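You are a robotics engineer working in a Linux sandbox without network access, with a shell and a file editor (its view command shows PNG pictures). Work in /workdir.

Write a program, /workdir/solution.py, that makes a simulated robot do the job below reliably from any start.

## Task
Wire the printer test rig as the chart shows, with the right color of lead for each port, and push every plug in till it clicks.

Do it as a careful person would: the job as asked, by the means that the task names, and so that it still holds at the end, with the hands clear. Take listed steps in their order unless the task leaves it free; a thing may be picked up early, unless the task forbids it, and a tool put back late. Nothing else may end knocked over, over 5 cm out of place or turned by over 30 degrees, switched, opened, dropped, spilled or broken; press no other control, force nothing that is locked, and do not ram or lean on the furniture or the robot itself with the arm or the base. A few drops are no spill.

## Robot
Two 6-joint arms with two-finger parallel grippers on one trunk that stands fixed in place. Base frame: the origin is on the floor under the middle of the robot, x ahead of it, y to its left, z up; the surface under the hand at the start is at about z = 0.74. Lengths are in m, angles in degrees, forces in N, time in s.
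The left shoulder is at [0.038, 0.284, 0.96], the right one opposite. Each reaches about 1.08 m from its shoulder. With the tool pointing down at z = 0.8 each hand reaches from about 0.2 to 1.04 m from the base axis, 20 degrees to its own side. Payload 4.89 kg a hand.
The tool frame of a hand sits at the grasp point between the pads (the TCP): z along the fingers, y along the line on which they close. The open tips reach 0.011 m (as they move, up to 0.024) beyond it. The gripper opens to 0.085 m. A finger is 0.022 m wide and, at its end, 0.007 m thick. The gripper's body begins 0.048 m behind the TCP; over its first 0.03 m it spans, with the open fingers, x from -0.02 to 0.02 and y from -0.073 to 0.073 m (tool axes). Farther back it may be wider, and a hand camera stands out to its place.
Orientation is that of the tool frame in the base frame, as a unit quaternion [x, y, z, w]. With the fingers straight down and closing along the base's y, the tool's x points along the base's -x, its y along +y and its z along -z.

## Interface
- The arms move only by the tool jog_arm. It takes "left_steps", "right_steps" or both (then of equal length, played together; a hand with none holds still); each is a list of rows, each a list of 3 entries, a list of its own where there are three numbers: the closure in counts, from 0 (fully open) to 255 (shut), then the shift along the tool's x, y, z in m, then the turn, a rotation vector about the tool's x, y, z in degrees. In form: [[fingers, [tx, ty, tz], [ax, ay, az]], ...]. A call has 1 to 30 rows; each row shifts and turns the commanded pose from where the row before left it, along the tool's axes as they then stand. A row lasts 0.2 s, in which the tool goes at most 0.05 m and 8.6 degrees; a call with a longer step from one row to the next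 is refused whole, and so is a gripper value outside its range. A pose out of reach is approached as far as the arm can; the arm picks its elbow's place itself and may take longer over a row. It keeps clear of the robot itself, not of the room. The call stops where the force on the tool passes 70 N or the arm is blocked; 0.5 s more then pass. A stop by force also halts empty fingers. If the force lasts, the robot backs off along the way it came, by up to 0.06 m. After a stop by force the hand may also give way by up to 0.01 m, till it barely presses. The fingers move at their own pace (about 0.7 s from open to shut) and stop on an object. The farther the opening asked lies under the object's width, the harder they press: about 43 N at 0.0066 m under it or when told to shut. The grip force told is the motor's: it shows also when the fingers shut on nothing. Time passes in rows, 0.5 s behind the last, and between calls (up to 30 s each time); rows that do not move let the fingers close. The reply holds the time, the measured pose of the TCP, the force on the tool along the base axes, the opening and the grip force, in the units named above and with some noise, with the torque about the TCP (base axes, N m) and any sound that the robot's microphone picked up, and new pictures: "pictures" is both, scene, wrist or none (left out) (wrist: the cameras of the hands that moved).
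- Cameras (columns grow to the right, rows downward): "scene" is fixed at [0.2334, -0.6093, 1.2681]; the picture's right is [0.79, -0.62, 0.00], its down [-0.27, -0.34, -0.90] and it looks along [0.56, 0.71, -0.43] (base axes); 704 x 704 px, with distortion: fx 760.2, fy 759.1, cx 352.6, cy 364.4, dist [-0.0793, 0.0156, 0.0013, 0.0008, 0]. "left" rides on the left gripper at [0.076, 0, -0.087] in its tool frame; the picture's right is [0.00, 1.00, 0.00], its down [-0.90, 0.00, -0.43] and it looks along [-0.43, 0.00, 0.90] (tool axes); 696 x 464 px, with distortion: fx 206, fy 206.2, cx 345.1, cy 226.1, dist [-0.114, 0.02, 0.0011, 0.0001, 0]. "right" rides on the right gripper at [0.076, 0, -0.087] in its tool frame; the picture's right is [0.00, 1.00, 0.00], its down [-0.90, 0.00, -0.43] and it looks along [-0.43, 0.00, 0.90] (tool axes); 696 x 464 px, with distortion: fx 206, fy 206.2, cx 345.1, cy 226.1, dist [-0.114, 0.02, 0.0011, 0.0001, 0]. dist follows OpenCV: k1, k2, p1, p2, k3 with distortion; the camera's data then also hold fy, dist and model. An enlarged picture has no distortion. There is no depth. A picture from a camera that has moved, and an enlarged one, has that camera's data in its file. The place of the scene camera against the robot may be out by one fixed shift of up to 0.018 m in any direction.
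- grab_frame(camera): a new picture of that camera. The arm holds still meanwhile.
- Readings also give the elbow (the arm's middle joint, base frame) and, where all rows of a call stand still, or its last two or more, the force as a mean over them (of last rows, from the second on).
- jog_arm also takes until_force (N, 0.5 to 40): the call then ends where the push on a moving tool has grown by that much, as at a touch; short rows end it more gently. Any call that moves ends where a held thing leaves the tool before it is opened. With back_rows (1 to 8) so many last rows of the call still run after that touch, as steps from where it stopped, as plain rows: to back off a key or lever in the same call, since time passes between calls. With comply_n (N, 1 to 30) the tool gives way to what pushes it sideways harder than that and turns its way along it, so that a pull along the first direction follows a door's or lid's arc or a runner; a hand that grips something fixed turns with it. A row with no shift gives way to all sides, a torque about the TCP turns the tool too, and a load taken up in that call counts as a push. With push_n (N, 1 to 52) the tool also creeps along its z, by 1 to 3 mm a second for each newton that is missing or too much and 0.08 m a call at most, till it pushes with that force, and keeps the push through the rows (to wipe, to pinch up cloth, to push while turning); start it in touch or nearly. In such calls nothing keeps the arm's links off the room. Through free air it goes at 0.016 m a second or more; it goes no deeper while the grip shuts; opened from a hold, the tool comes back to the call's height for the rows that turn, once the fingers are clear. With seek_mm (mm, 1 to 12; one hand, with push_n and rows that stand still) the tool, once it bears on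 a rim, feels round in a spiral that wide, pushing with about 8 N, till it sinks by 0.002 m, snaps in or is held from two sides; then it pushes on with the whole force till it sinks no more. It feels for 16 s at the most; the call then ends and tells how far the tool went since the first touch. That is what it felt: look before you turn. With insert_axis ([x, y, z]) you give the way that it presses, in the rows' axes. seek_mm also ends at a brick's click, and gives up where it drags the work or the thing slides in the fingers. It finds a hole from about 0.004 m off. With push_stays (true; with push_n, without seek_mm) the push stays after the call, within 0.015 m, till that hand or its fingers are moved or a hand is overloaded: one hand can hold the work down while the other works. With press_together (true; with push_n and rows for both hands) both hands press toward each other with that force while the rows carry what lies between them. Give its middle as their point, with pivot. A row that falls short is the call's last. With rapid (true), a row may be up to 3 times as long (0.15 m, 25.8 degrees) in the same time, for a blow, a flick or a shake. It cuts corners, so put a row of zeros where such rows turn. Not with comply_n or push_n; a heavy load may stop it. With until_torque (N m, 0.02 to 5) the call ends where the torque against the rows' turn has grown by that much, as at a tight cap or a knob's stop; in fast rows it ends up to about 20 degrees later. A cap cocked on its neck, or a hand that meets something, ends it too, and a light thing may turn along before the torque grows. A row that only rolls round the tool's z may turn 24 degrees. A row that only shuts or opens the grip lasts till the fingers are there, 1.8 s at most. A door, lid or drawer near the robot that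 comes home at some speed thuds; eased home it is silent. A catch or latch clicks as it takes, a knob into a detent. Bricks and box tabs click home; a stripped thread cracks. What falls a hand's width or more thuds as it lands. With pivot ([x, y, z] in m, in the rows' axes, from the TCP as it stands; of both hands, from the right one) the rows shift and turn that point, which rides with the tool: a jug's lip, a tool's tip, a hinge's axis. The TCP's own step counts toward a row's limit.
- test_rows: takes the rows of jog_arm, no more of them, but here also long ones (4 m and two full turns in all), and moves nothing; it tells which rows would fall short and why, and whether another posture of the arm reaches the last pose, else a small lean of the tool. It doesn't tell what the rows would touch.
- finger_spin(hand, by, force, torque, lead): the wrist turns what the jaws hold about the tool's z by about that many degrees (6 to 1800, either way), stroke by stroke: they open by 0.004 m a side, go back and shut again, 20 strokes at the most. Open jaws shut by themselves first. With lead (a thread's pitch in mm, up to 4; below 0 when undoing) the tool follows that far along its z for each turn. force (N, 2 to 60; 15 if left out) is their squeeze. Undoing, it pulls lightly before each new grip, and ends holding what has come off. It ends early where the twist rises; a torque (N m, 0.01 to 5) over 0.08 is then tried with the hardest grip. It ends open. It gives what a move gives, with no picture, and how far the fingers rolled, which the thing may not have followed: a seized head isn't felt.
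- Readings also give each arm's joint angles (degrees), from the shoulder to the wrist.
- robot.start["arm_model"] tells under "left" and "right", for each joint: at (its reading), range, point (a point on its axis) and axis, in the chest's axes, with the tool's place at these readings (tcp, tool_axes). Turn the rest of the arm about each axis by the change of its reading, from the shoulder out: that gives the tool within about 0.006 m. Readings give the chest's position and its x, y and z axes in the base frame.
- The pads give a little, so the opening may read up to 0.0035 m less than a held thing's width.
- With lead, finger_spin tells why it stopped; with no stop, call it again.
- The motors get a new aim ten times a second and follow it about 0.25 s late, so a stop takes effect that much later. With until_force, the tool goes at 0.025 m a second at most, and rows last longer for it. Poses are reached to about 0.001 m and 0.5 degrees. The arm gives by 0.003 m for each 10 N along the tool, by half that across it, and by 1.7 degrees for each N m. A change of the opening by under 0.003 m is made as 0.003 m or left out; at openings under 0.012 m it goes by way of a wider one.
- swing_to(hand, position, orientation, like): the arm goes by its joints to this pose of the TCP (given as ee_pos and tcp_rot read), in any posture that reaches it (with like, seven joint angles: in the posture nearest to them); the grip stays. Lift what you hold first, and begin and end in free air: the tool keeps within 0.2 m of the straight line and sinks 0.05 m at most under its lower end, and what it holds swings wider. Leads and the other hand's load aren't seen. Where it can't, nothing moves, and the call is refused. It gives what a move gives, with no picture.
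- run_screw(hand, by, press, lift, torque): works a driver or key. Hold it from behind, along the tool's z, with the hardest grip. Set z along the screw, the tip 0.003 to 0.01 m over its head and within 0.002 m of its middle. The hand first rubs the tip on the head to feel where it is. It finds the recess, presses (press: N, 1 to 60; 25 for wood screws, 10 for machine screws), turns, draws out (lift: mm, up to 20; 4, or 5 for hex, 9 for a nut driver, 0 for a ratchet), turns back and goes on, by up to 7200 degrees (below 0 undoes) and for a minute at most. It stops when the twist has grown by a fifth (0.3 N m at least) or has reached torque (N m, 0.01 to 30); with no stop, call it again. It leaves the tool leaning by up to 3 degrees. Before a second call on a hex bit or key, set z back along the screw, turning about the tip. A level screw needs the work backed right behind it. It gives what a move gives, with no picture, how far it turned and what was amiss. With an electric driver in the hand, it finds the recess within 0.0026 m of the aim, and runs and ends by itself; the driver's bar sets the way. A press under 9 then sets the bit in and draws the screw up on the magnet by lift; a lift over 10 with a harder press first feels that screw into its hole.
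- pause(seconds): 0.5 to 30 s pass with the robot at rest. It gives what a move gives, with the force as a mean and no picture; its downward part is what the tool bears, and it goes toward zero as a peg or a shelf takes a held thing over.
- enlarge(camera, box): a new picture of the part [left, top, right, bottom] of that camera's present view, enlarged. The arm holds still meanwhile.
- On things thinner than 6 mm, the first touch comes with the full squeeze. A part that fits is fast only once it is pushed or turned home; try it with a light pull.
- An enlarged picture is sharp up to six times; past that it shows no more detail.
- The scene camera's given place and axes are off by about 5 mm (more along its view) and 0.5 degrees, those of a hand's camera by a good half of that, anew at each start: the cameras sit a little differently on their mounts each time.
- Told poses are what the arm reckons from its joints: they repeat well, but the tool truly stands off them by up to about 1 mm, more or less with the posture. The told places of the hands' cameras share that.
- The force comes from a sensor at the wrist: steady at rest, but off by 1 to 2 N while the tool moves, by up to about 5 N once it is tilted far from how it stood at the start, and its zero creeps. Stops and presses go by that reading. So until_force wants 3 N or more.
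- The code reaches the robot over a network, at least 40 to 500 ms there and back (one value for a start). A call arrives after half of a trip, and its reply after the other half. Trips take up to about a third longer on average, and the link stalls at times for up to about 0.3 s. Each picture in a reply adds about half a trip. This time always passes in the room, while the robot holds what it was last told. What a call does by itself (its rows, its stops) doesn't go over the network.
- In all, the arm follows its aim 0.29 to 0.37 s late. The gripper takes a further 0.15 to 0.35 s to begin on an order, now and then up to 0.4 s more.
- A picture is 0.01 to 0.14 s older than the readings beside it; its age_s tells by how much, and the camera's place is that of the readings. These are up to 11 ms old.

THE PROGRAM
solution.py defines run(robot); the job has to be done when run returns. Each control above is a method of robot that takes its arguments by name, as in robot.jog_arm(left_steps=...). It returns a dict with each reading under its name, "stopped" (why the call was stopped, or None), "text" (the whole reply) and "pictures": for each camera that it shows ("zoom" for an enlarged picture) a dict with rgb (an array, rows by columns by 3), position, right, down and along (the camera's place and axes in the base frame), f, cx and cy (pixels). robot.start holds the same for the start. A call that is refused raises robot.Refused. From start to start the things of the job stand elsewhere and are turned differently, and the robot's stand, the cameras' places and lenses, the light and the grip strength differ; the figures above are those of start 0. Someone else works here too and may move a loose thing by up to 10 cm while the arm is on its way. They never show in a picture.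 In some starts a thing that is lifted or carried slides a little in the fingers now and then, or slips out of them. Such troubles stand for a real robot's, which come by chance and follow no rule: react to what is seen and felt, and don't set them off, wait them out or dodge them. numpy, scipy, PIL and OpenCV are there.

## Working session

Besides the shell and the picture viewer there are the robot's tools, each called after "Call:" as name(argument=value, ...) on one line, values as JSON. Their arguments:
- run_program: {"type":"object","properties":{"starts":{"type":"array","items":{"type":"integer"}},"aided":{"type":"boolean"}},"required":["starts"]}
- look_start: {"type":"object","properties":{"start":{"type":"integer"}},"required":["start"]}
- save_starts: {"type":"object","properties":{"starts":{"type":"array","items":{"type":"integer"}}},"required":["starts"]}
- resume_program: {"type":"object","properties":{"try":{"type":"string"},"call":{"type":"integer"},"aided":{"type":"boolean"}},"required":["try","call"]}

Start 0 reads:
time: 0.0
left_ee_pos: [0.5203, 0.2088, 1.0834]
left_tcp_rot: [0.0, 1.0, 0.0, 0.0]
left_wrist_force: [0.0, 0.0, 0.0]
left_moment: [0.0, 0.0, 0.0]
left_opening: 0.0853
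left_gripper_force: 0.0
left_joint angles: [9.3, 0.1, 0.0, 98.6, 98.8, 90.0, 9.3]
left_elbow: [0.0602, 0.4129, 1.3851]
right_ee_pos: [0.6738, -0.3159, 1.0395]
right_tcp_rot: [0.0, 1.0, 0.0, 0.0]
right_wrist_force: [0.0, 0.0, 0.0]
right_moment: [0.0, 0.0, 0.0]
right_opening: 0.0853
right_gripper_force: 0.1
right_joint angles: [-2.8, 17.1, 0.0, 85.3, 102.5, 90.0, -2.8]
right_elbow: [0.185, -0.4191, 1.366]
chest position: [0.0003, -0.0, 0.9601]
chest axes: [[1.0, -0.0002, 0.0], [0.0002, 1.0, 0.0], [0.0, 0.0, 1.0]]
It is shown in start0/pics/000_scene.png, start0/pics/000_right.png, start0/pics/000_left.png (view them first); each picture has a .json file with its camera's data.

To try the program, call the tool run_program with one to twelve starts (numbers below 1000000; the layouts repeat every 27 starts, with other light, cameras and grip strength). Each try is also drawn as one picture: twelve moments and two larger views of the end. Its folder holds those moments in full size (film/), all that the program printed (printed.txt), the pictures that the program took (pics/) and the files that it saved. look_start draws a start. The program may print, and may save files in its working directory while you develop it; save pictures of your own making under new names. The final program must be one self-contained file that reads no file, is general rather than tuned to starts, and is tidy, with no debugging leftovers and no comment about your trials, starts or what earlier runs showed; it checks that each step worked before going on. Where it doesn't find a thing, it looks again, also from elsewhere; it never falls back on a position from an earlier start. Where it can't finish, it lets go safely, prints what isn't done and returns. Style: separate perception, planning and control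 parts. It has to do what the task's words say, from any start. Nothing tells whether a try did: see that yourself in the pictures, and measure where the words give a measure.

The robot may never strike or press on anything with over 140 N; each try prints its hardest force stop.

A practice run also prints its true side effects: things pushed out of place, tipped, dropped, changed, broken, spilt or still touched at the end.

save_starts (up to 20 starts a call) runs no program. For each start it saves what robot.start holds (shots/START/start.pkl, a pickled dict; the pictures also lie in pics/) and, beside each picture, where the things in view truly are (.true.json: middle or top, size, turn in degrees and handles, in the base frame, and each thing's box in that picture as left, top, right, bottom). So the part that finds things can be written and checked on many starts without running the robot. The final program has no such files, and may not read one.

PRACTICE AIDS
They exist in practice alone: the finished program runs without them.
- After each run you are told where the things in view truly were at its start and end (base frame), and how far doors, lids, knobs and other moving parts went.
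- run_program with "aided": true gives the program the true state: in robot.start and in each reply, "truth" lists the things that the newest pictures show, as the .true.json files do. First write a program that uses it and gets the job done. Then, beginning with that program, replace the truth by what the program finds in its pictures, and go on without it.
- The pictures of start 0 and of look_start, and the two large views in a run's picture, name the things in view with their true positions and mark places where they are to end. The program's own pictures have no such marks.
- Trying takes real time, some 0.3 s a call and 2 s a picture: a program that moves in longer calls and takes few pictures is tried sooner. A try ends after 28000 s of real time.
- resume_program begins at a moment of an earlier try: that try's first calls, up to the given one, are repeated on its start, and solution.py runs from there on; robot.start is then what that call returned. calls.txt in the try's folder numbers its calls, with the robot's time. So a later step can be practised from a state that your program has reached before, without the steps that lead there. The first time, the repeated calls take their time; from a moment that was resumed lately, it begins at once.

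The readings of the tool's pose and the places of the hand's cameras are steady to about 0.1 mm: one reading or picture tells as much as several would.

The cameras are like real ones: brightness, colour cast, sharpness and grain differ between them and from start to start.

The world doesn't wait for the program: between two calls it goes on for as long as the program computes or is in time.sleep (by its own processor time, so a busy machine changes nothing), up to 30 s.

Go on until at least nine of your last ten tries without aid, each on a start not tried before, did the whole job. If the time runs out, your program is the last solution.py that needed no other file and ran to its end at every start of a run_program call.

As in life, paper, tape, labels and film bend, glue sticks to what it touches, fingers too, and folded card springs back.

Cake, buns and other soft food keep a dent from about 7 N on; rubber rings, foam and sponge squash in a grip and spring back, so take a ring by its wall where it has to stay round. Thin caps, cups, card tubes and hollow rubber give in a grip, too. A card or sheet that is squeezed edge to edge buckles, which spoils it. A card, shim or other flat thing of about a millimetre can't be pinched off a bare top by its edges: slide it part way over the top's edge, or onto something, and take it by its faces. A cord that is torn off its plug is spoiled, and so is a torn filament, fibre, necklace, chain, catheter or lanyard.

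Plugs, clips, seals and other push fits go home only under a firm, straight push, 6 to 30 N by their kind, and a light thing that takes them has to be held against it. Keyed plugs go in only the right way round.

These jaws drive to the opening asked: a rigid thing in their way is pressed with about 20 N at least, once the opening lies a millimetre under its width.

```bash
cd /workdir; ls -laR . | head -50; cat start0/pics/*.json | head -150
```

```text
.:
total 16
drwxr-xr-x  4 agent agent 4096 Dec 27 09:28 .
drwxr-xr-x 22 root  root  4096 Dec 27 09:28 ..
drwxr-xr-x  2 agent agent 4096 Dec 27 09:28 pics
drwxr-xr-x  3 agent agent 4096 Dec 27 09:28 start0

./pics:
total 8
drwxr-xr-x 2 agent agent 4096 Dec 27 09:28 .
drwxr-xr-x 4 agent agent 4096 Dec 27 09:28 ..

./start0:
total 12
drwxr-xr-x 3 agent agent 4096 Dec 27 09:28 .
drwxr-xr-x 4 agent agent 4096 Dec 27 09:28 ..
drwxr-xr-x 2 agent agent 4096 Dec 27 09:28 pics

./start0/pics:
total 1780
drwxr-xr-x 2 agent agent   4096 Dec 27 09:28 .
drwxr-xr-x 3 agent agent   4096 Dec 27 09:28 ..
-rw-r--r-- 1 agent agent    269 Jan  1  1970 000_left.json
-rw-r--r-- 1 agent agent 427741 Jan  1  1970 000_left.png
-rw-r--r-- 1 agent agent    270 Jan  1  1970 000_right.json
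-rw-r--r-- 1 agent agent 516955 Jan  1  1970 000_right.png
-rw-r--r-- 1 agent agent    275 Jan  1  1970 000_scene.json
-rw-r--r-- 1 agent agent 851832 Jan  1  1970 000_scene.png
{"position": [0.4442, 0.209, 1.1699], "right": [-0.0004, 1.0, 0.001], "down": [0.9025, -0.0001, 0.4307], "along": [0.4307, 0.0012, -0.9025], "f": 206.0, "cx": 345.1, "cy": 226.1, "fy": 206.2, "dist": [-0.114, 0.02, 0.0011, 0.0001, 0], "model": "radial", "age_s": 0.035}{"position": [0.5968, -0.3155, 1.1263], "right": [0.0001, 1.0, 0.0011], "down": [0.9027, -0.0006, 0.4305], "along": [0.4305, 0.001, -0.9027], "f": 206.0, "cx": 345.1, "cy": 226.1, "fy": 206.2, "dist": [-0.114, 0.02, 0.0011, 0.0001, 0], "model": "radial", "age_s": 0.022}{"position": [0.2334, -0.6093, 1.2681], "right": [0.7859, -0.6184, 0.0], "down": [-0.266, -0.338, -0.9028], "along": [0.5583, 0.7095, -0.4301], "f": 760.2, "cx": 352.6, "cy": 364.4, "fy": 759.1, "dist": [-0.0793, 0.0156, 0.0013, 0.0008, 0], "model": "radial", "age_s": 0.033}
```

View /workdir/start0/pics/000_scene.png

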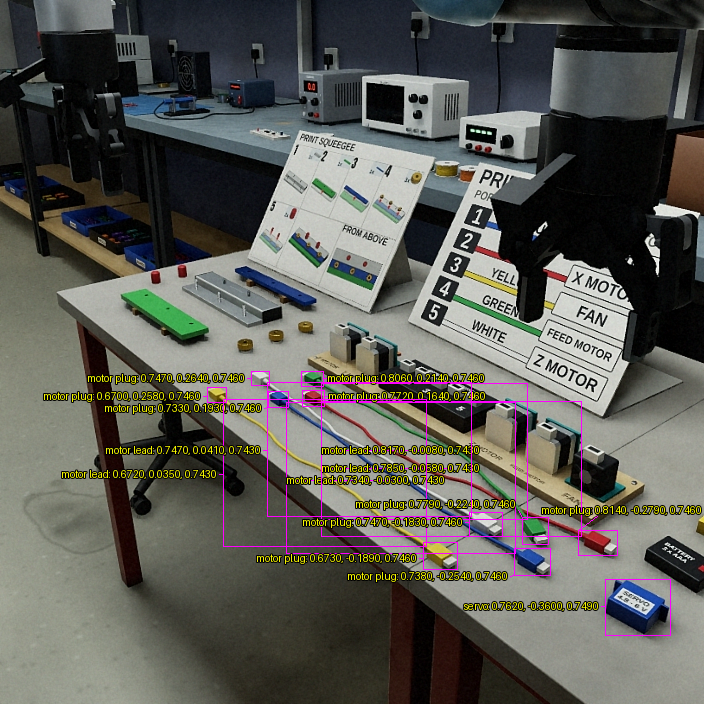

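View /workdir/start0/pics/000_right.png

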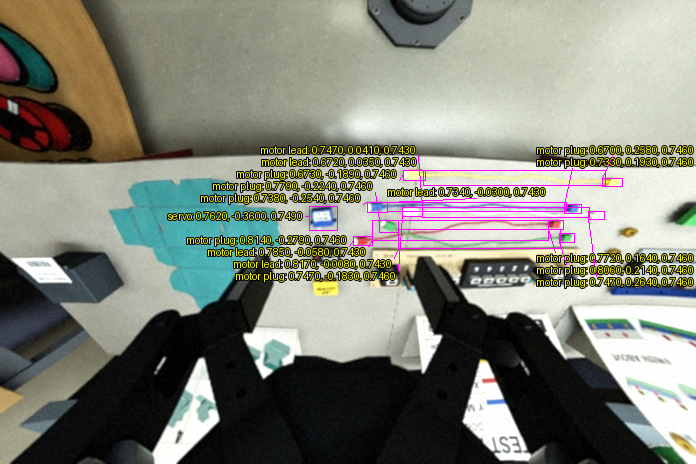

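View /workdir/start0/pics/000_left.png

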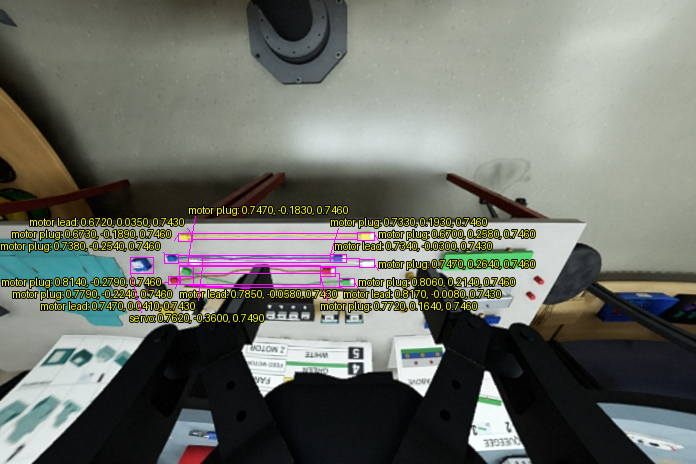

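Call:
save_starts(starts=[0,1,2,3,4,5,6,7,8,9,10,11,12,13,14,15,16,17,18,19])

```text
shots/0: start.pkl, pics/000_scene.true.json, pics/000_right.true.json, pics/000_left.true.json
shots/1: start.pkl, pics/000_scene.true.json, pics/000_right.true.json, pics/000_left.true.json
shots/2: start.pkl, pics/000_scene.true.json, pics/000_right.true.json, pics/000_left.true.json
shots/3: start.pkl, pics/000_scene.true.json, pics/000_right.true.json, pics/000_left.true.json
shots/4: start.pkl, pics/000_scene.true.json, pics/000_right.true.json, pics/000_left.true.json
shots/5: start.pkl, pics/000_scene.true.json, pics/000_right.true.json, pics/000_left.true.json
shots/6: start.pkl, pics/000_scene.true.json, pics/000_right.true.json, pics/000_left.true.json
shots/7: start.pkl, pics/000_scene.true.json, pics/000_right.true.json, pics/000_left.true.json
shots/8: start.pkl, pics/000_scene.true.json, pics/000_right.true.json, pics/000_left.true.json
shots/9: start.pkl, pics/000_scene.true.json, pics/000_right.true.json, pics/000_left.true.json
shots/10: start.pkl, pics/000_scene.true.json, pics/000_right.true.json, pics/000_left.true.json
shots/11: start.pkl, pics/000_scene.true.json, pics/000_right.true.json, pics/000_left.true.json
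shots/12: start.pkl, pics/000_scene.true.json, pics/000_right.true.json, pics/000_left.true.json
shots/13: start.pkl, pics/000_scene.true.json, pics/000_right.true.json, pics/000_left.true.json
shots/14: start.pkl, pics/000_scene.true.json, pics/000_right.true.json, pics/000_left.true.json
shots/15: start.pkl, pics/000_scene.true.json, pics/000_right.true.json, pics/000_left.true.json
shots/16: start.pkl, pics/000_scene.true.json, pics/000_right.true.json, pics/000_left.true.json
shots/17: start.pkl, pics/000_scene.true.json, pics/000_right.true.json, pics/000_left.true.json
shots/18: start.pkl, pics/000_scene.true.json, pics/000_right.true.json, pics/000_left.true.json
shots/19: start.pkl, pics/000_scene.true.json, pics/000_right.true.json, pics/000_left.true.json
```

```bash
cd /workdir; nproc; free -g; python3 -c "import cv2,scipy,numpy,PIL,sys;print(cv2.__version__,scipy.__version__,numpy.__version__,PIL.__version__,sys.version)"; pip list 2>/dev/null; fc-list | head -30
```

```text
2
               total        used        free      shared  buff/cache   available
Mem:               3           0           3           0           0           3
Swap:              0           0           0
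4.12.0 1.16.1 2.3.5 12.3.0 3.13.15 (main, Aug  5 2026, 12:25:43) [GCC 15.3.0]bash: fc-list: command not found
```

Call:
save_starts(starts=[20,21,22,23,24,25,26,27,28])

```text
shots/20: start.pkl, pics/000_scene.true.json, pics/000_right.true.json, pics/000_left.true.json
shots/21: start.pkl, pics/000_scene.true.json, pics/000_right.true.json, pics/000_left.true.json
shots/22: start.pkl, pics/000_scene.true.json, pics/000_right.true.json, pics/000_left.true.json
shots/23: start.pkl, pics/000_scene.true.json, pics/000_right.true.json, pics/000_left.true.json
shots/24: start.pkl, pics/000_scene.true.json, pics/000_right.true.json, pics/000_left.true.json
shots/25: start.pkl, pics/000_scene.true.json, pics/000_right.true.json, pics/000_left.true.json
shots/26: start.pkl, pics/000_scene.true.json, pics/000_right.true.json, pics/000_left.true.json
shots/27: start.pkl, pics/000_scene.true.json, pics/000_right.true.json, pics/000_left.true.json
shots/28: start.pkl, pics/000_scene.true.json, pics/000_right.true.json, pics/000_left.true.json
```

```bash
cd /workdir; mkdir -p v; cat > mont.py <<'E'
import sys,cv2,numpy as np
def mont(ims,cols,size=None,labels=None):
    out=[]
    for i,im in enumerate(ims):
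        if isinstance(im,str): im=cv2.imread(im)
        if size: im=cv2.resize(im,size,interpolation=cv2.INTER_AREA if size[0]<im.shape[1] else cv2.INTER_CUBIC)
        im=im.copy()
        if labels: cv2.putText(im,str(labels[i]),(5,22),0,0.7,(255,0,255),2)
        out.append(im)
    while len(out)%cols: out.append(np.zeros_like(out[0]))
    return np.vstack([np.hstack(out[i:i+cols]) for i in range(0,len(out),cols)])
E
python3 -c "
from mont import *
for k in range(3):
    r=range(k*9,k*9+9)
    cv2.imwrite(f'v/m{k}.jpg',mont([f'shots/{i}/pics/000_scene.png' for i in r],3,(600,600),list(r)))
"
```

```text
(no output)
```

View /workdir/v/m0.jpg

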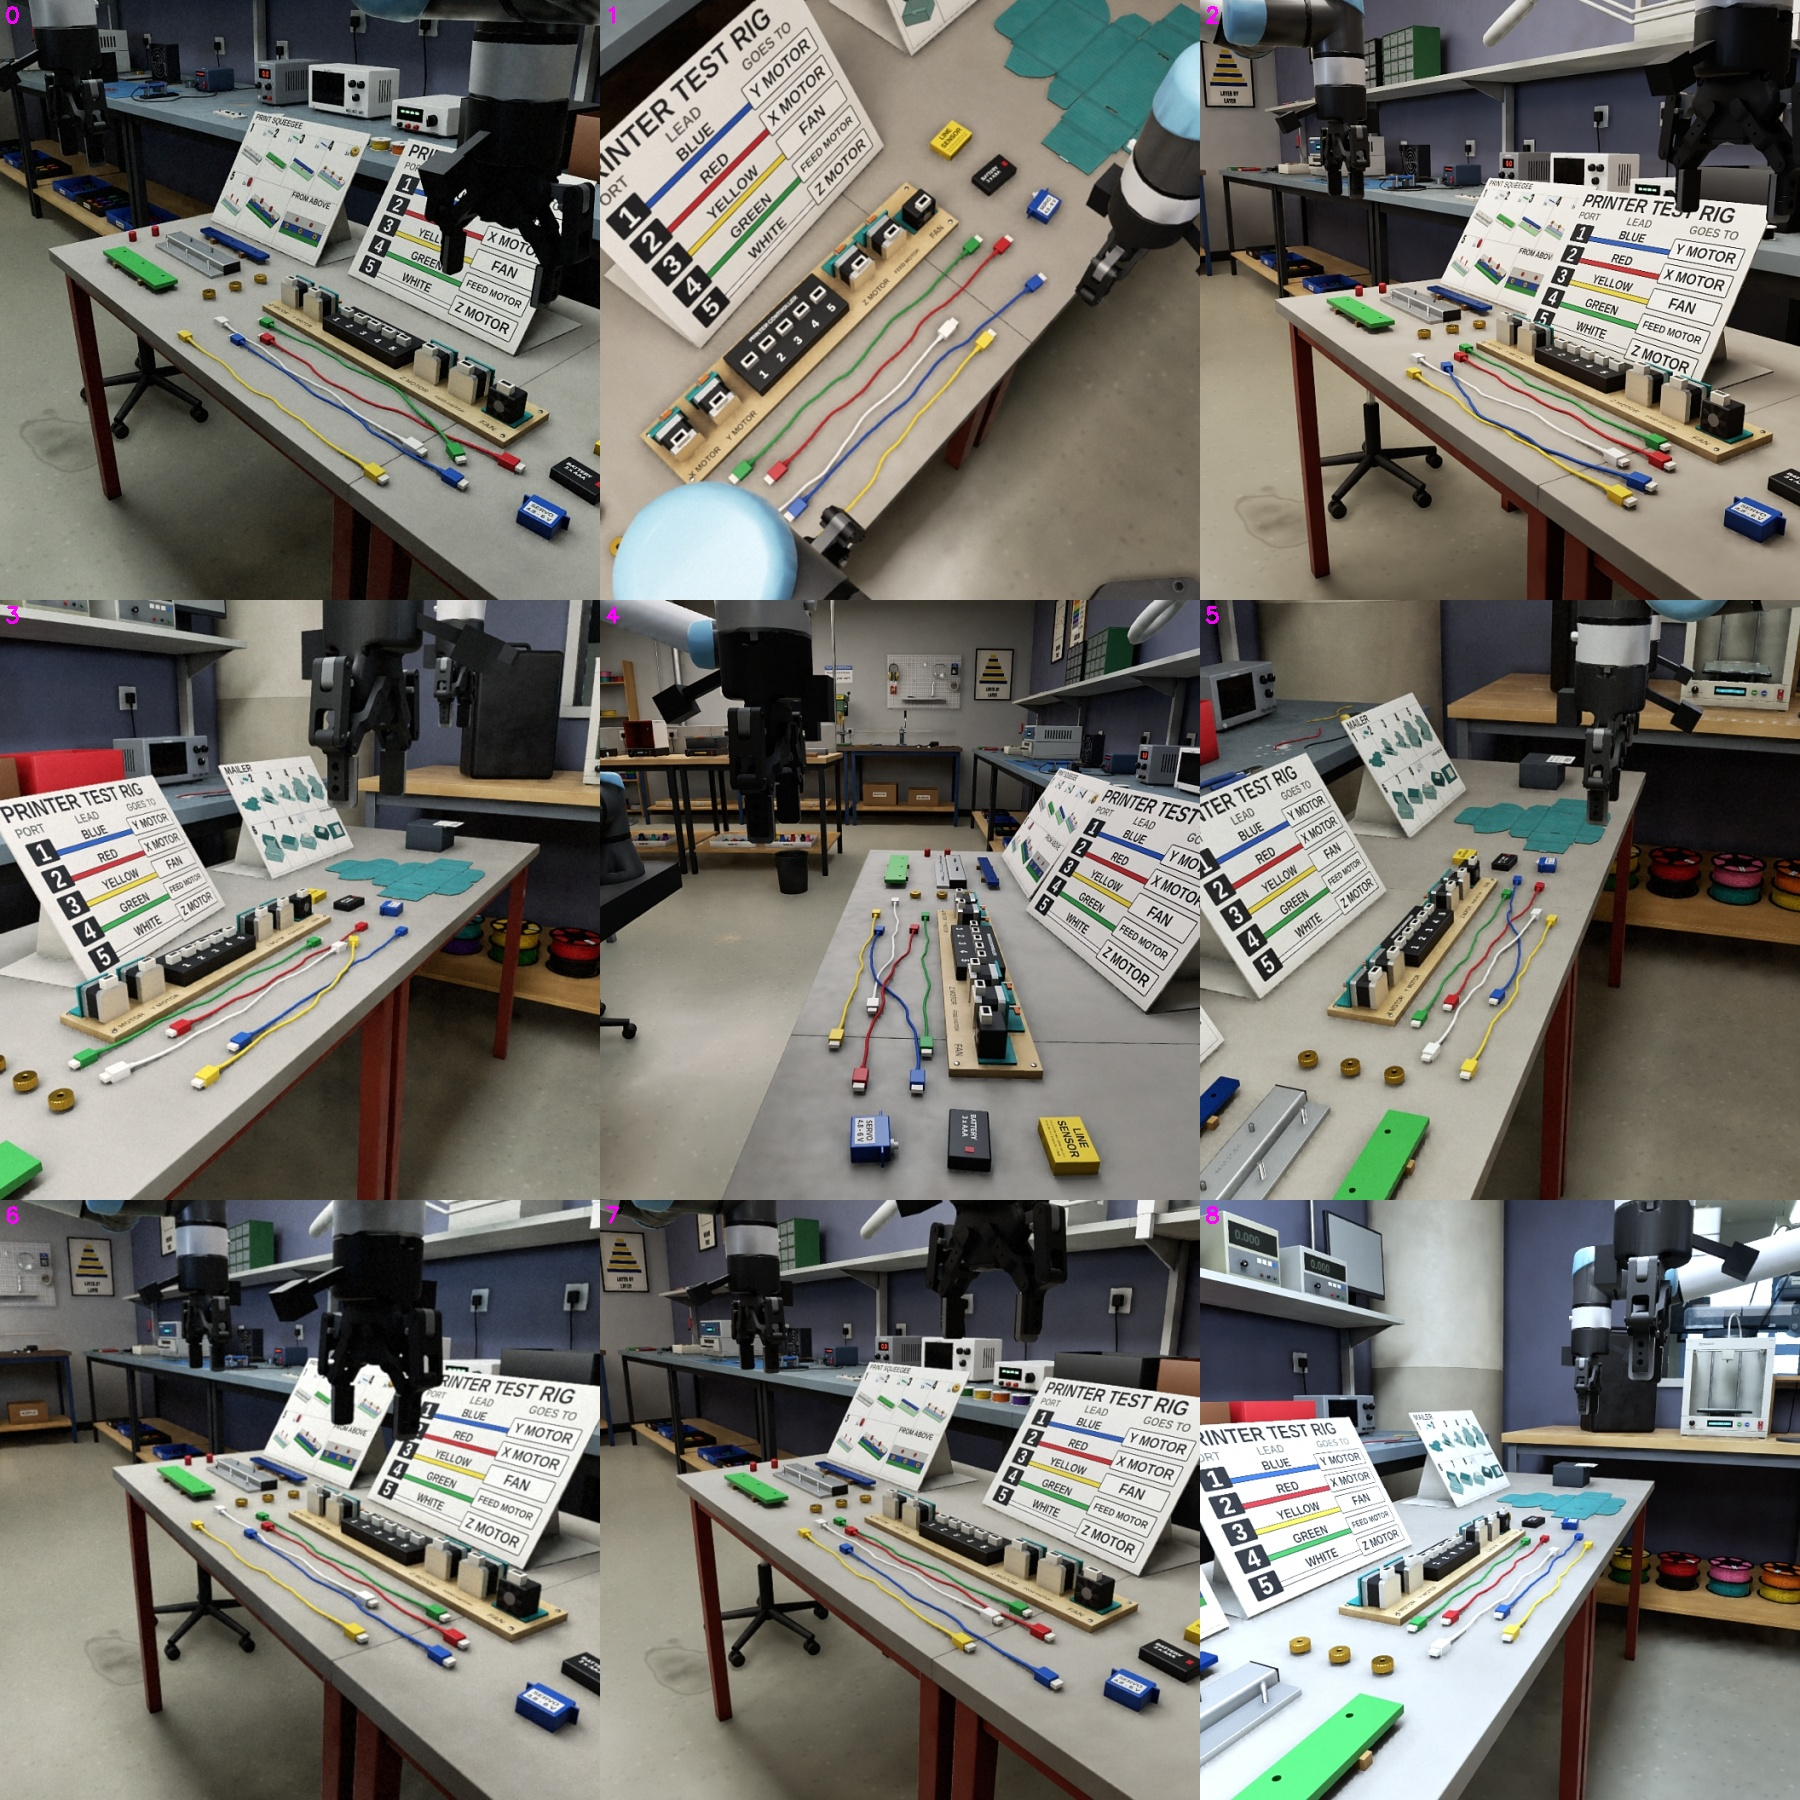

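View /workdir/v/m1.jpg

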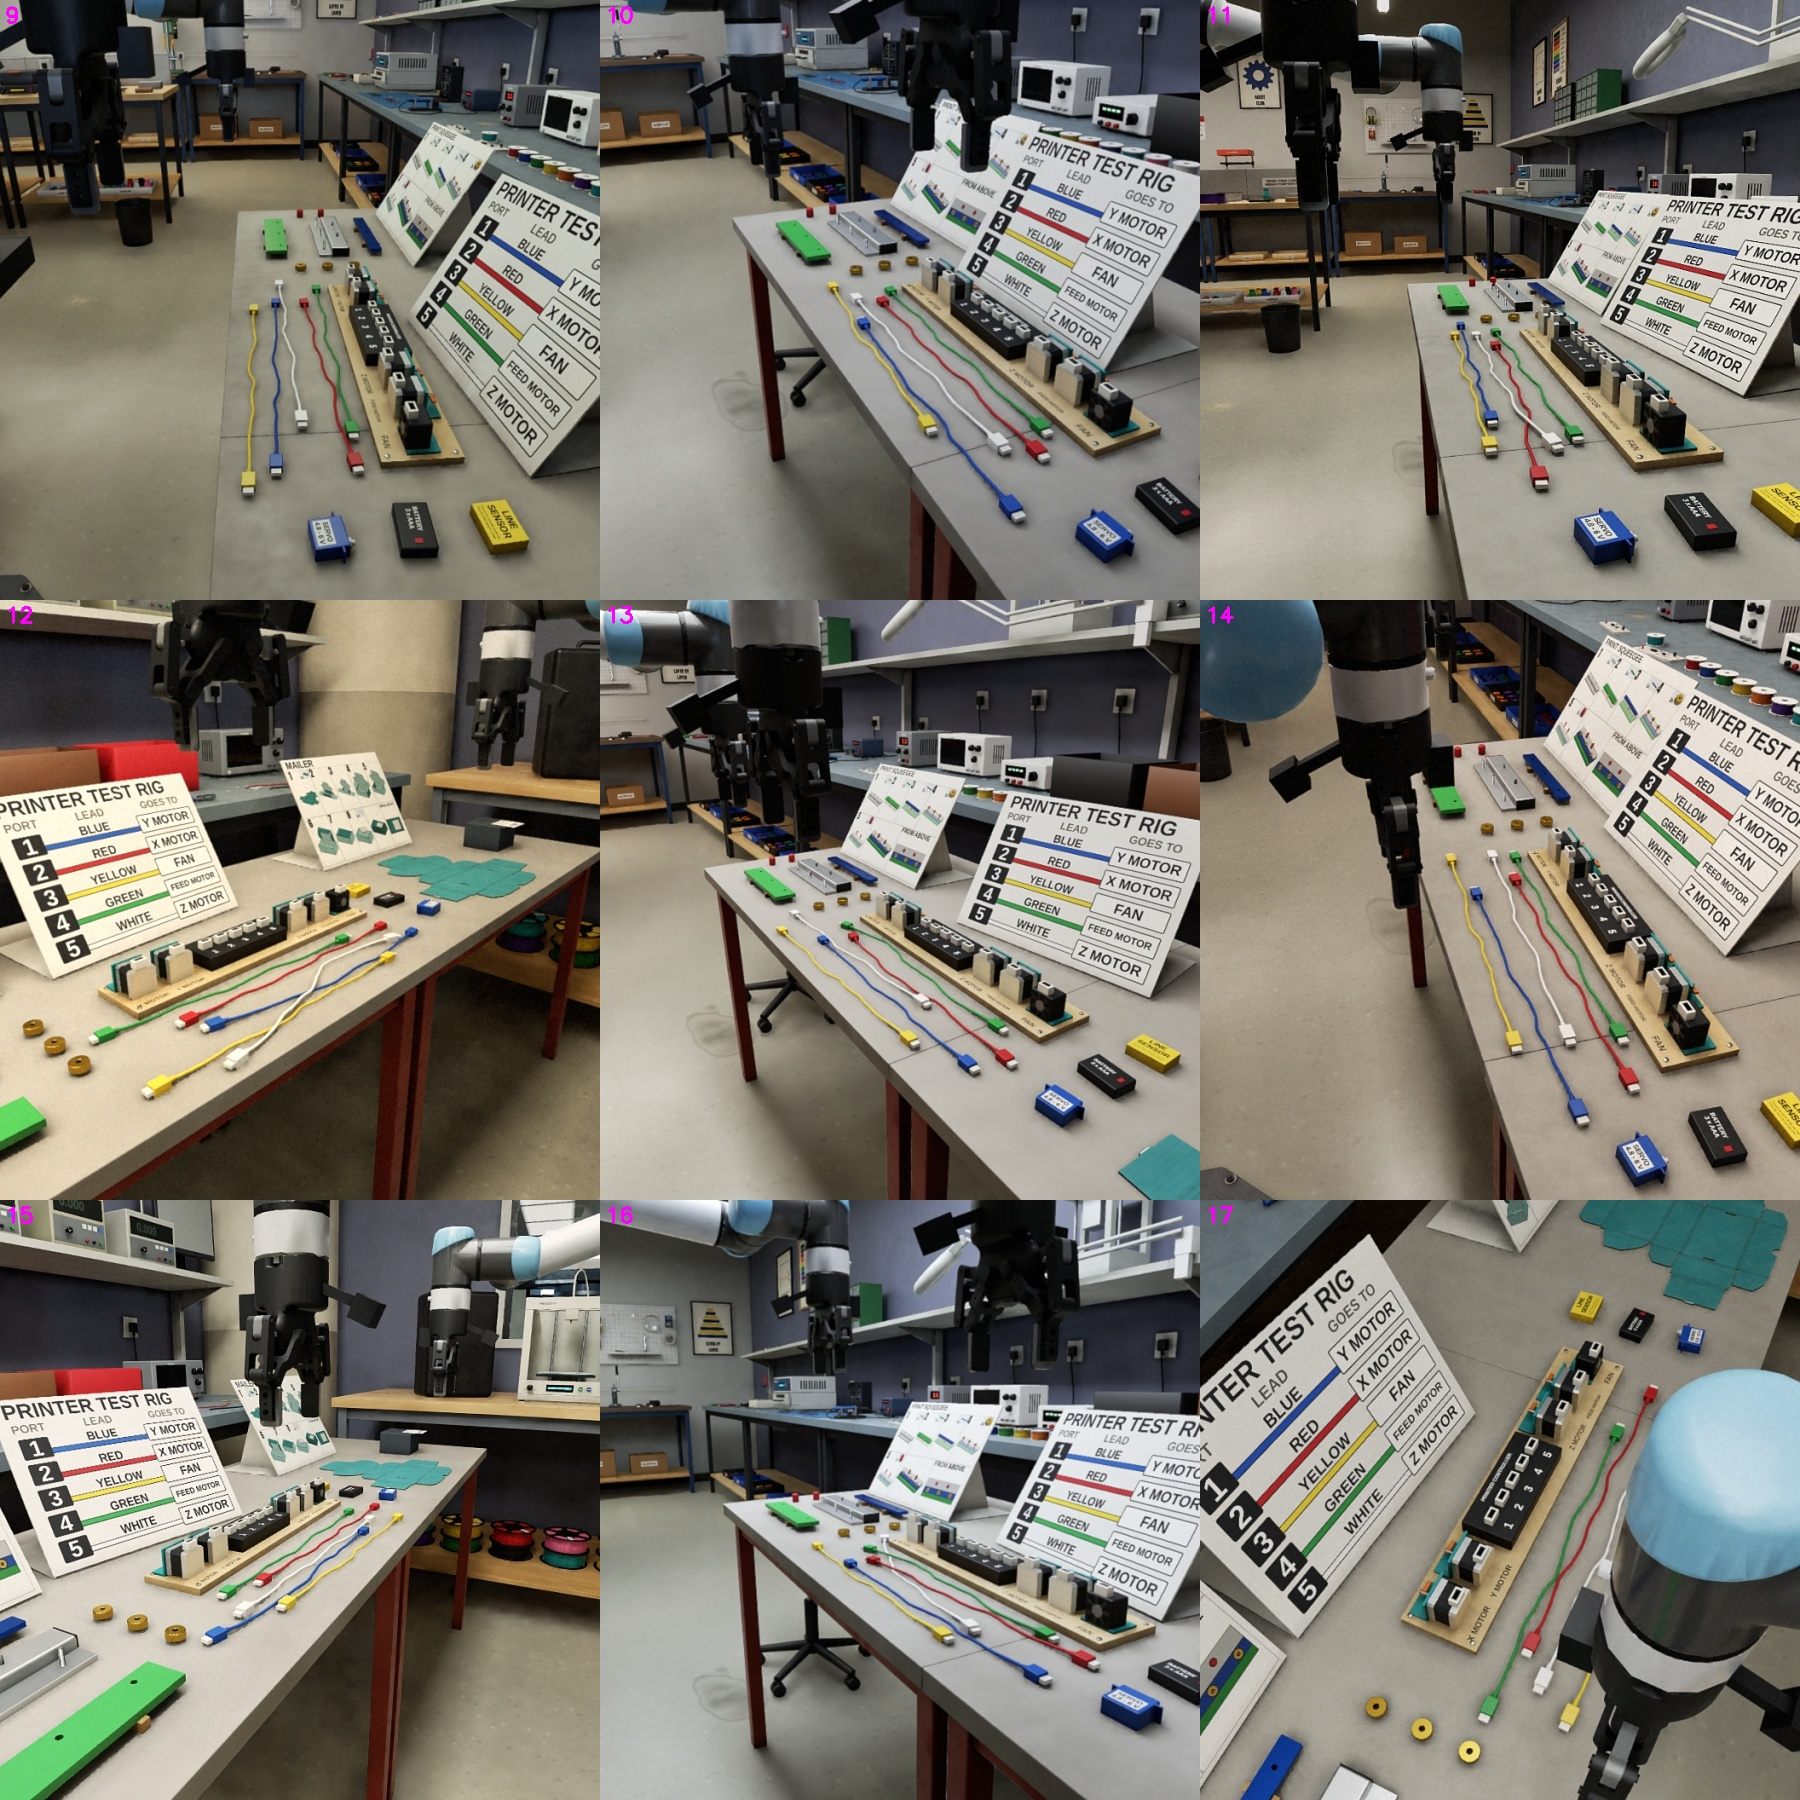

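View /workdir/v/m2.jpg

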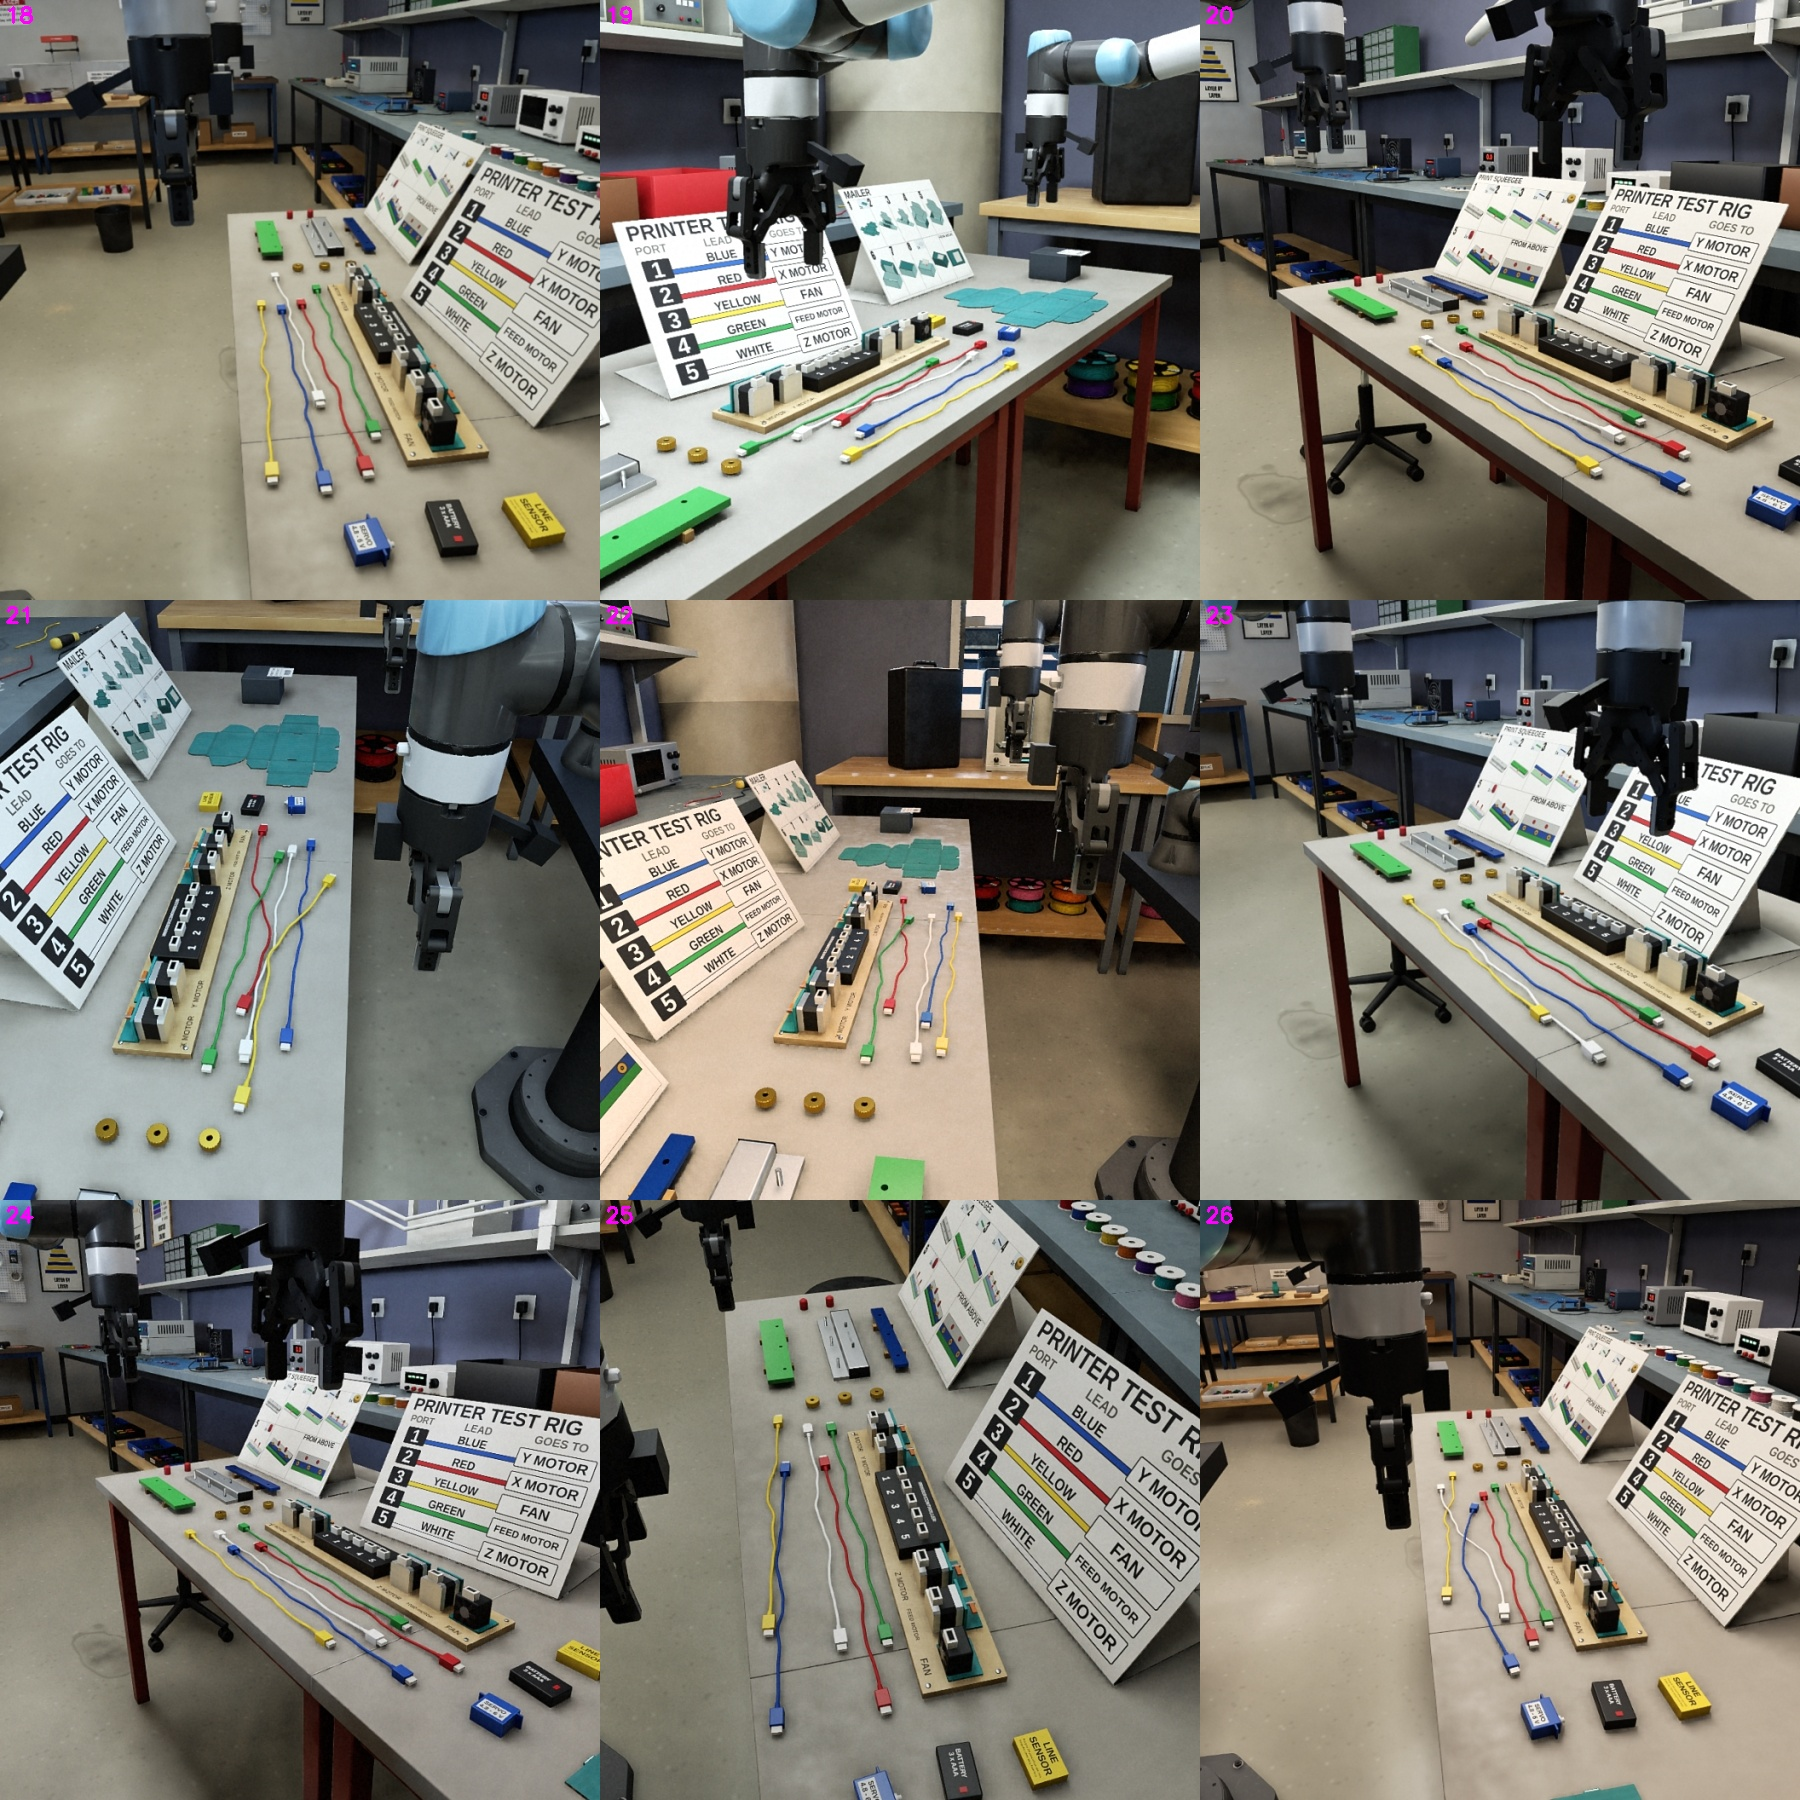

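```bash
cd /workdir; python3 -c "
import pickle,json,numpy as np
np.set_printoptions(precision=3,suppress=True,linewidth=200)
for i in range(29):
    d=pickle.load(open(f'shots/{i}/start.pkl','rb'))
    th={}
    for c in ['scene','left','right']:
        for t in json.load(open(f'shots/{i}/pics/000_{c}.true.json'))['things']:
            th[(t['name'],tuple(t['centre']))]=t
    P=np.array([t['centre']+[t['yaw']] for t in th.values() if t['name']=='motor plug'])
    p=d['pictures']
    print(i,np.array(d['left_ee_pos']),np.array(d['right_ee_pos']),np.array(d['chest position']),len(P),P.min(0)[:3],P.max(0)[:3],p['scene']['position'],p['scene']['f'],p['left']['f'],p['left']['rgb'].shape,p['right']['f'],p['left']['position']-d['left_ee_pos'],p['left']['along'])
print(set(k[0] for k in th))
"
```

```text
0 [0.52  0.209 1.083] [ 0.674 -0.316  1.04 ] [ 0.   -0.    0.96] 10 [ 0.67  -0.279  0.746] [0.814 0.264 0.746] [ 0.233 -0.609  1.268] 760.2 206.0 (464, 696, 3) 206.0 [-0.076  0.     0.087] [ 0.431  0.001 -0.902]
1 [0.551 0.308 1.098] [ 0.541 -0.145  1.013] [-0.   -0.    0.96] 10 [ 0.617 -0.218  0.746] [0.757 0.383 0.746] [0.47  0.268 1.723] 886.0 206.0 (464, 696, 3) 206.0 [-0.076  0.     0.087] [ 0.43  -0.    -0.903]
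2 [0.57  0.244 1.024] [ 0.674 -0.381  1.044] [-0.    0.    0.96] 10 [ 0.629 -0.301  0.746] [0.762 0.213 0.746] [ 0.206 -0.75   1.1  ] 781.5 206.0 (464, 696, 3) 206.0 [-0.076 -0.     0.086] [ 0.43  -0.001 -0.903]
3 [0.529 0.184 1.053] [ 0.642 -0.371  1.105] [-0.   -0.    0.96] 10 [ 0.695 -0.308  0.746] [0.836 0.262 0.746] [0.322 0.622 1.121] 696.4 206.0 (464, 696, 3) 206.0 [-0.076  0.     0.087] [ 0.429 -0.001 -0.903]
4 [0.519 0.297 1.002] [ 0.621 -0.175  1.028] [-0.   -0.    0.96] 10 [ 0.651 -0.168  0.746] [0.762 0.434 0.746] [ 0.755 -0.641  1.122] 605.9 206.0 (464, 696, 3) 206.0 [-0.076  0.     0.086] [ 0.432  0.    -0.902]
5 [0.516 0.219 1.086] [ 0.542 -0.241  1.069] [0.   0.   0.96] 10 [ 0.647 -0.322  0.746] [0.758 0.287 0.746] [0.418 1.027 1.348] 887.5 206.0 (464, 696, 3) 206.0 [-0.076  0.     0.087] [ 0.43   0.001 -0.903]
6 [0.615 0.219 1.033] [ 0.602 -0.216  1.003] [ 0.   -0.    0.96] 10 [ 0.616 -0.238  0.746] [0.756 0.359 0.746] [ 0.292 -0.62   1.093] 670.7 206.0 (464, 696, 3) 206.0 [-0.077  0.     0.087] [ 0.431 -0.001 -0.902]
7 [0.567 0.264 1.052] [ 0.592 -0.193  1.108] [ 0.   -0.    0.96] 10 [ 0.637 -0.239  0.746] [0.755 0.345 0.746] [ 0.217 -0.568  1.12 ] 679.7 206.0 (464, 696, 3) 206.0 [-0.076  0.     0.086] [ 0.43  -0.001 -0.903]
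8 [0.532 0.176 1.073] [ 0.695 -0.312  1.026] [0.   0.   0.96] 10 [ 0.682 -0.366  0.746] [0.812 0.211 0.746] [0.475 0.721 1.054] 607.7 206.0 (464, 696, 3) 206.0 [-0.078 -0.     0.086] [ 0.431  0.001 -0.902]
9 [0.647 0.42  1.042] [ 0.567 -0.237  1.099] [-0.    0.    0.96] 10 [ 0.677 -0.219  0.746] [0.812 0.341 0.746] [ 0.695 -0.702  1.221] 643.8 206.0 (464, 696, 3) 206.0 [-0.076 -0.     0.087] [ 0.429  0.    -0.903]
10 [0.547 0.277 1.004] [ 0.607 -0.158  1.097] [-0.    0.    0.96] 10 [ 0.64  -0.235  0.746] [0.762 0.374 0.746] [ 0.35  -0.617  1.215] 730.7 206.0 (464, 696, 3) 206.0 [-0.076  0.     0.087] [ 0.431  0.002 -0.902]
11 [0.701 0.316 1.005] [ 0.542 -0.24   1.027] [ 0.   -0.    0.96] 10 [ 0.696 -0.251  0.746] [0.798 0.341 0.746] [ 0.595 -0.731  1.056] 642.2 206.0 (464, 696, 3) 206.0 [-0.076 -0.001  0.087] [ 0.429  0.    -0.903]
12 [0.654 0.302 1.109] [ 0.614 -0.227  1.056] [-0.   -0.    0.96] 10 [ 0.668 -0.181  0.746] [0.829 0.388 0.746] [0.234 0.669 1.141] 666.3 206.0 (464, 696, 3) 206.0 [-0.077  0.     0.087] [ 0.431 -0.    -0.902]
13 [0.584 0.231 1.034] [ 0.529 -0.186  1.073] [-0.   -0.    0.96] 10 [ 0.671 -0.256  0.746] [0.811 0.366 0.746] [ 0.354 -0.665  1.184] 621.0 206.0 (464, 696, 3) 206.0 [-0.076 -0.     0.087] [ 0.431  0.001 -0.902]
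14 [0.647 0.264 1.106] [ 0.512 -0.226  1.018] [ 0.   -0.    0.96] 10 [ 0.633 -0.331  0.746] [0.762 0.234 0.746] [ 0.464 -0.746  1.346] 757.9 206.0 (464, 696, 3) 206.0 [-0.076  0.     0.087] [ 0.429 -0.    -0.903]
15 [0.619 0.357 1.008] [ 0.576 -0.229  1.004] [ 0.   -0.    0.96] 10 [ 0.639 -0.208  0.746] [0.753 0.407 0.746] [0.373 0.852 1.075] 613.6 206.0 (464, 696, 3) 206.0 [-0.076 -0.     0.087] [ 0.431 -0.001 -0.902]
16 [0.669 0.314 1.08 ] [ 0.642 -0.194  1.068] [-0.    0.    0.96] 10 [ 0.648 -0.214  0.746] [0.796 0.366 0.746] [ 0.298 -0.613  1.052] 653.3 206.0 (464, 696, 3) 206.0 [-0.076  0.     0.087] [ 0.431  0.001 -0.902]
17 [0.649 0.443 1.093] [ 0.556 -0.231  1.108] [-0.   -0.    0.96] 10 [ 0.692 -0.197  0.746] [0.801 0.371 0.746] [0.662 0.628 1.598] 869.9 206.0 (464, 696, 3) 206.0 [-0.076  0.     0.087] [ 0.432 -0.    -0.902]
18 [0.646 0.275 1.082] [ 0.602 -0.131  1.056] [0.   0.   0.96] 10 [ 0.675 -0.216  0.746] [0.812 0.39  0.746] [ 0.644 -0.665  1.201] 628.1 206.0 (464, 696, 3) 206.0 [-0.077  0.001  0.087] [ 0.43  -0.001 -0.903]
19 [0.689 0.381 1.016] [ 0.695 -0.345  1.025] [-0.    0.    0.96] 10 [ 0.674 -0.269  0.746] [0.813 0.324 0.746] [0.161 0.989 1.185] 887.5 206.0 (464, 696, 3) 206.0 [-0.076  0.     0.086] [ 0.43  -0.001 -0.903]
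20 [0.515 0.221 1.09 ] [ 0.558 -0.279  1.089] [-0.    0.    0.96] 10 [ 0.622 -0.314  0.746] [0.778 0.265 0.746] [ 0.188 -0.664  1.109] 717.3 206.0 (464, 696, 3) 206.0 [-0.076  0.     0.086] [ 0.431 -0.001 -0.902]
21 [0.533 0.379 1.001] [ 0.553 -0.094  1.08 ] [-0.    0.    0.96] 10 [ 0.63  -0.163  0.746] [0.766 0.419 0.746] [0.614 0.791 1.381] 680.3 206.0 (464, 696, 3) 206.0 [-0.077  0.001  0.087] [ 0.428 -0.002 -0.904]
22 [0.529 0.361 1.029] [ 0.546 -0.128  1.097] [0.   0.   0.96] 10 [ 0.632 -0.229  0.746] [0.763 0.33  0.746] [0.653 0.86  1.2  ] 572.4 206.0 (464, 696, 3) 206.0 [-0.076  0.001  0.087] [ 0.43  -0.001 -0.903]
23 [0.53  0.18  1.022] [ 0.675 -0.304  1.013] [ 0.   -0.    0.96] 10 [ 0.641 -0.388  0.746] [0.754 0.235 0.746] [ 0.264 -0.732  1.157] 703.7 206.0 (464, 696, 3) 206.0 [-0.077  0.     0.087] [ 0.431 -0.001 -0.902]
24 [0.53  0.184 1.07 ] [ 0.562 -0.3    1.107] [-0.    0.    0.96] 10 [ 0.643 -0.362  0.746] [0.759 0.217 0.746] [ 0.271 -0.744  1.166] 640.7 206.0 (464, 696, 3) 206.0 [-0.076 -0.     0.086] [ 0.43  -0.001 -0.903]
25 [0.629 0.2   1.039] [ 0.534 -0.303  1.032] [ 0.   -0.    0.96] 10 [ 0.618 -0.297  0.746] [0.762 0.286 0.746] [ 0.678 -0.703  1.438] 782.9 206.0 (464, 696, 3) 206.0 [-0.076  0.     0.087] [ 0.43  -0.001 -0.903]
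26 [0.541 0.272 1.092] [ 0.623 -0.303  1.025] [ 0.   -0.    0.96] 10 [ 0.673 -0.264  0.746] [0.812 0.343 0.746] [ 0.646 -0.736  1.25 ] 605.0 206.0 (464, 696, 3) 206.0 [-0.076  0.     0.086] [ 0.43   0.001 -0.903]
27 [0.635 0.261 1.006] [ 0.638 -0.264  1.031] [-0.   -0.    0.96] 10 [ 0.67  -0.279  0.746] [0.814 0.264 0.746] [ 0.339 -0.719  1.152] 751.0 206.0 (464, 696, 3) 206.0 [-0.076  0.     0.087] [ 0.431 -0.003 -0.902]
28 [0.595 0.344 1.053] [ 0.661 -0.204  1.067] [ 0.   -0.    0.96] 10 [ 0.617 -0.218  0.746] [0.757 0.383 0.746] [0.286 0.779 1.195] 841.4 206.0 (464, 696, 3) 206.0 [-0.076  0.001  0.087] [ 0.432 -0.001 -0.902]
{'motor plug', 'motor lead', 'servo'}
```

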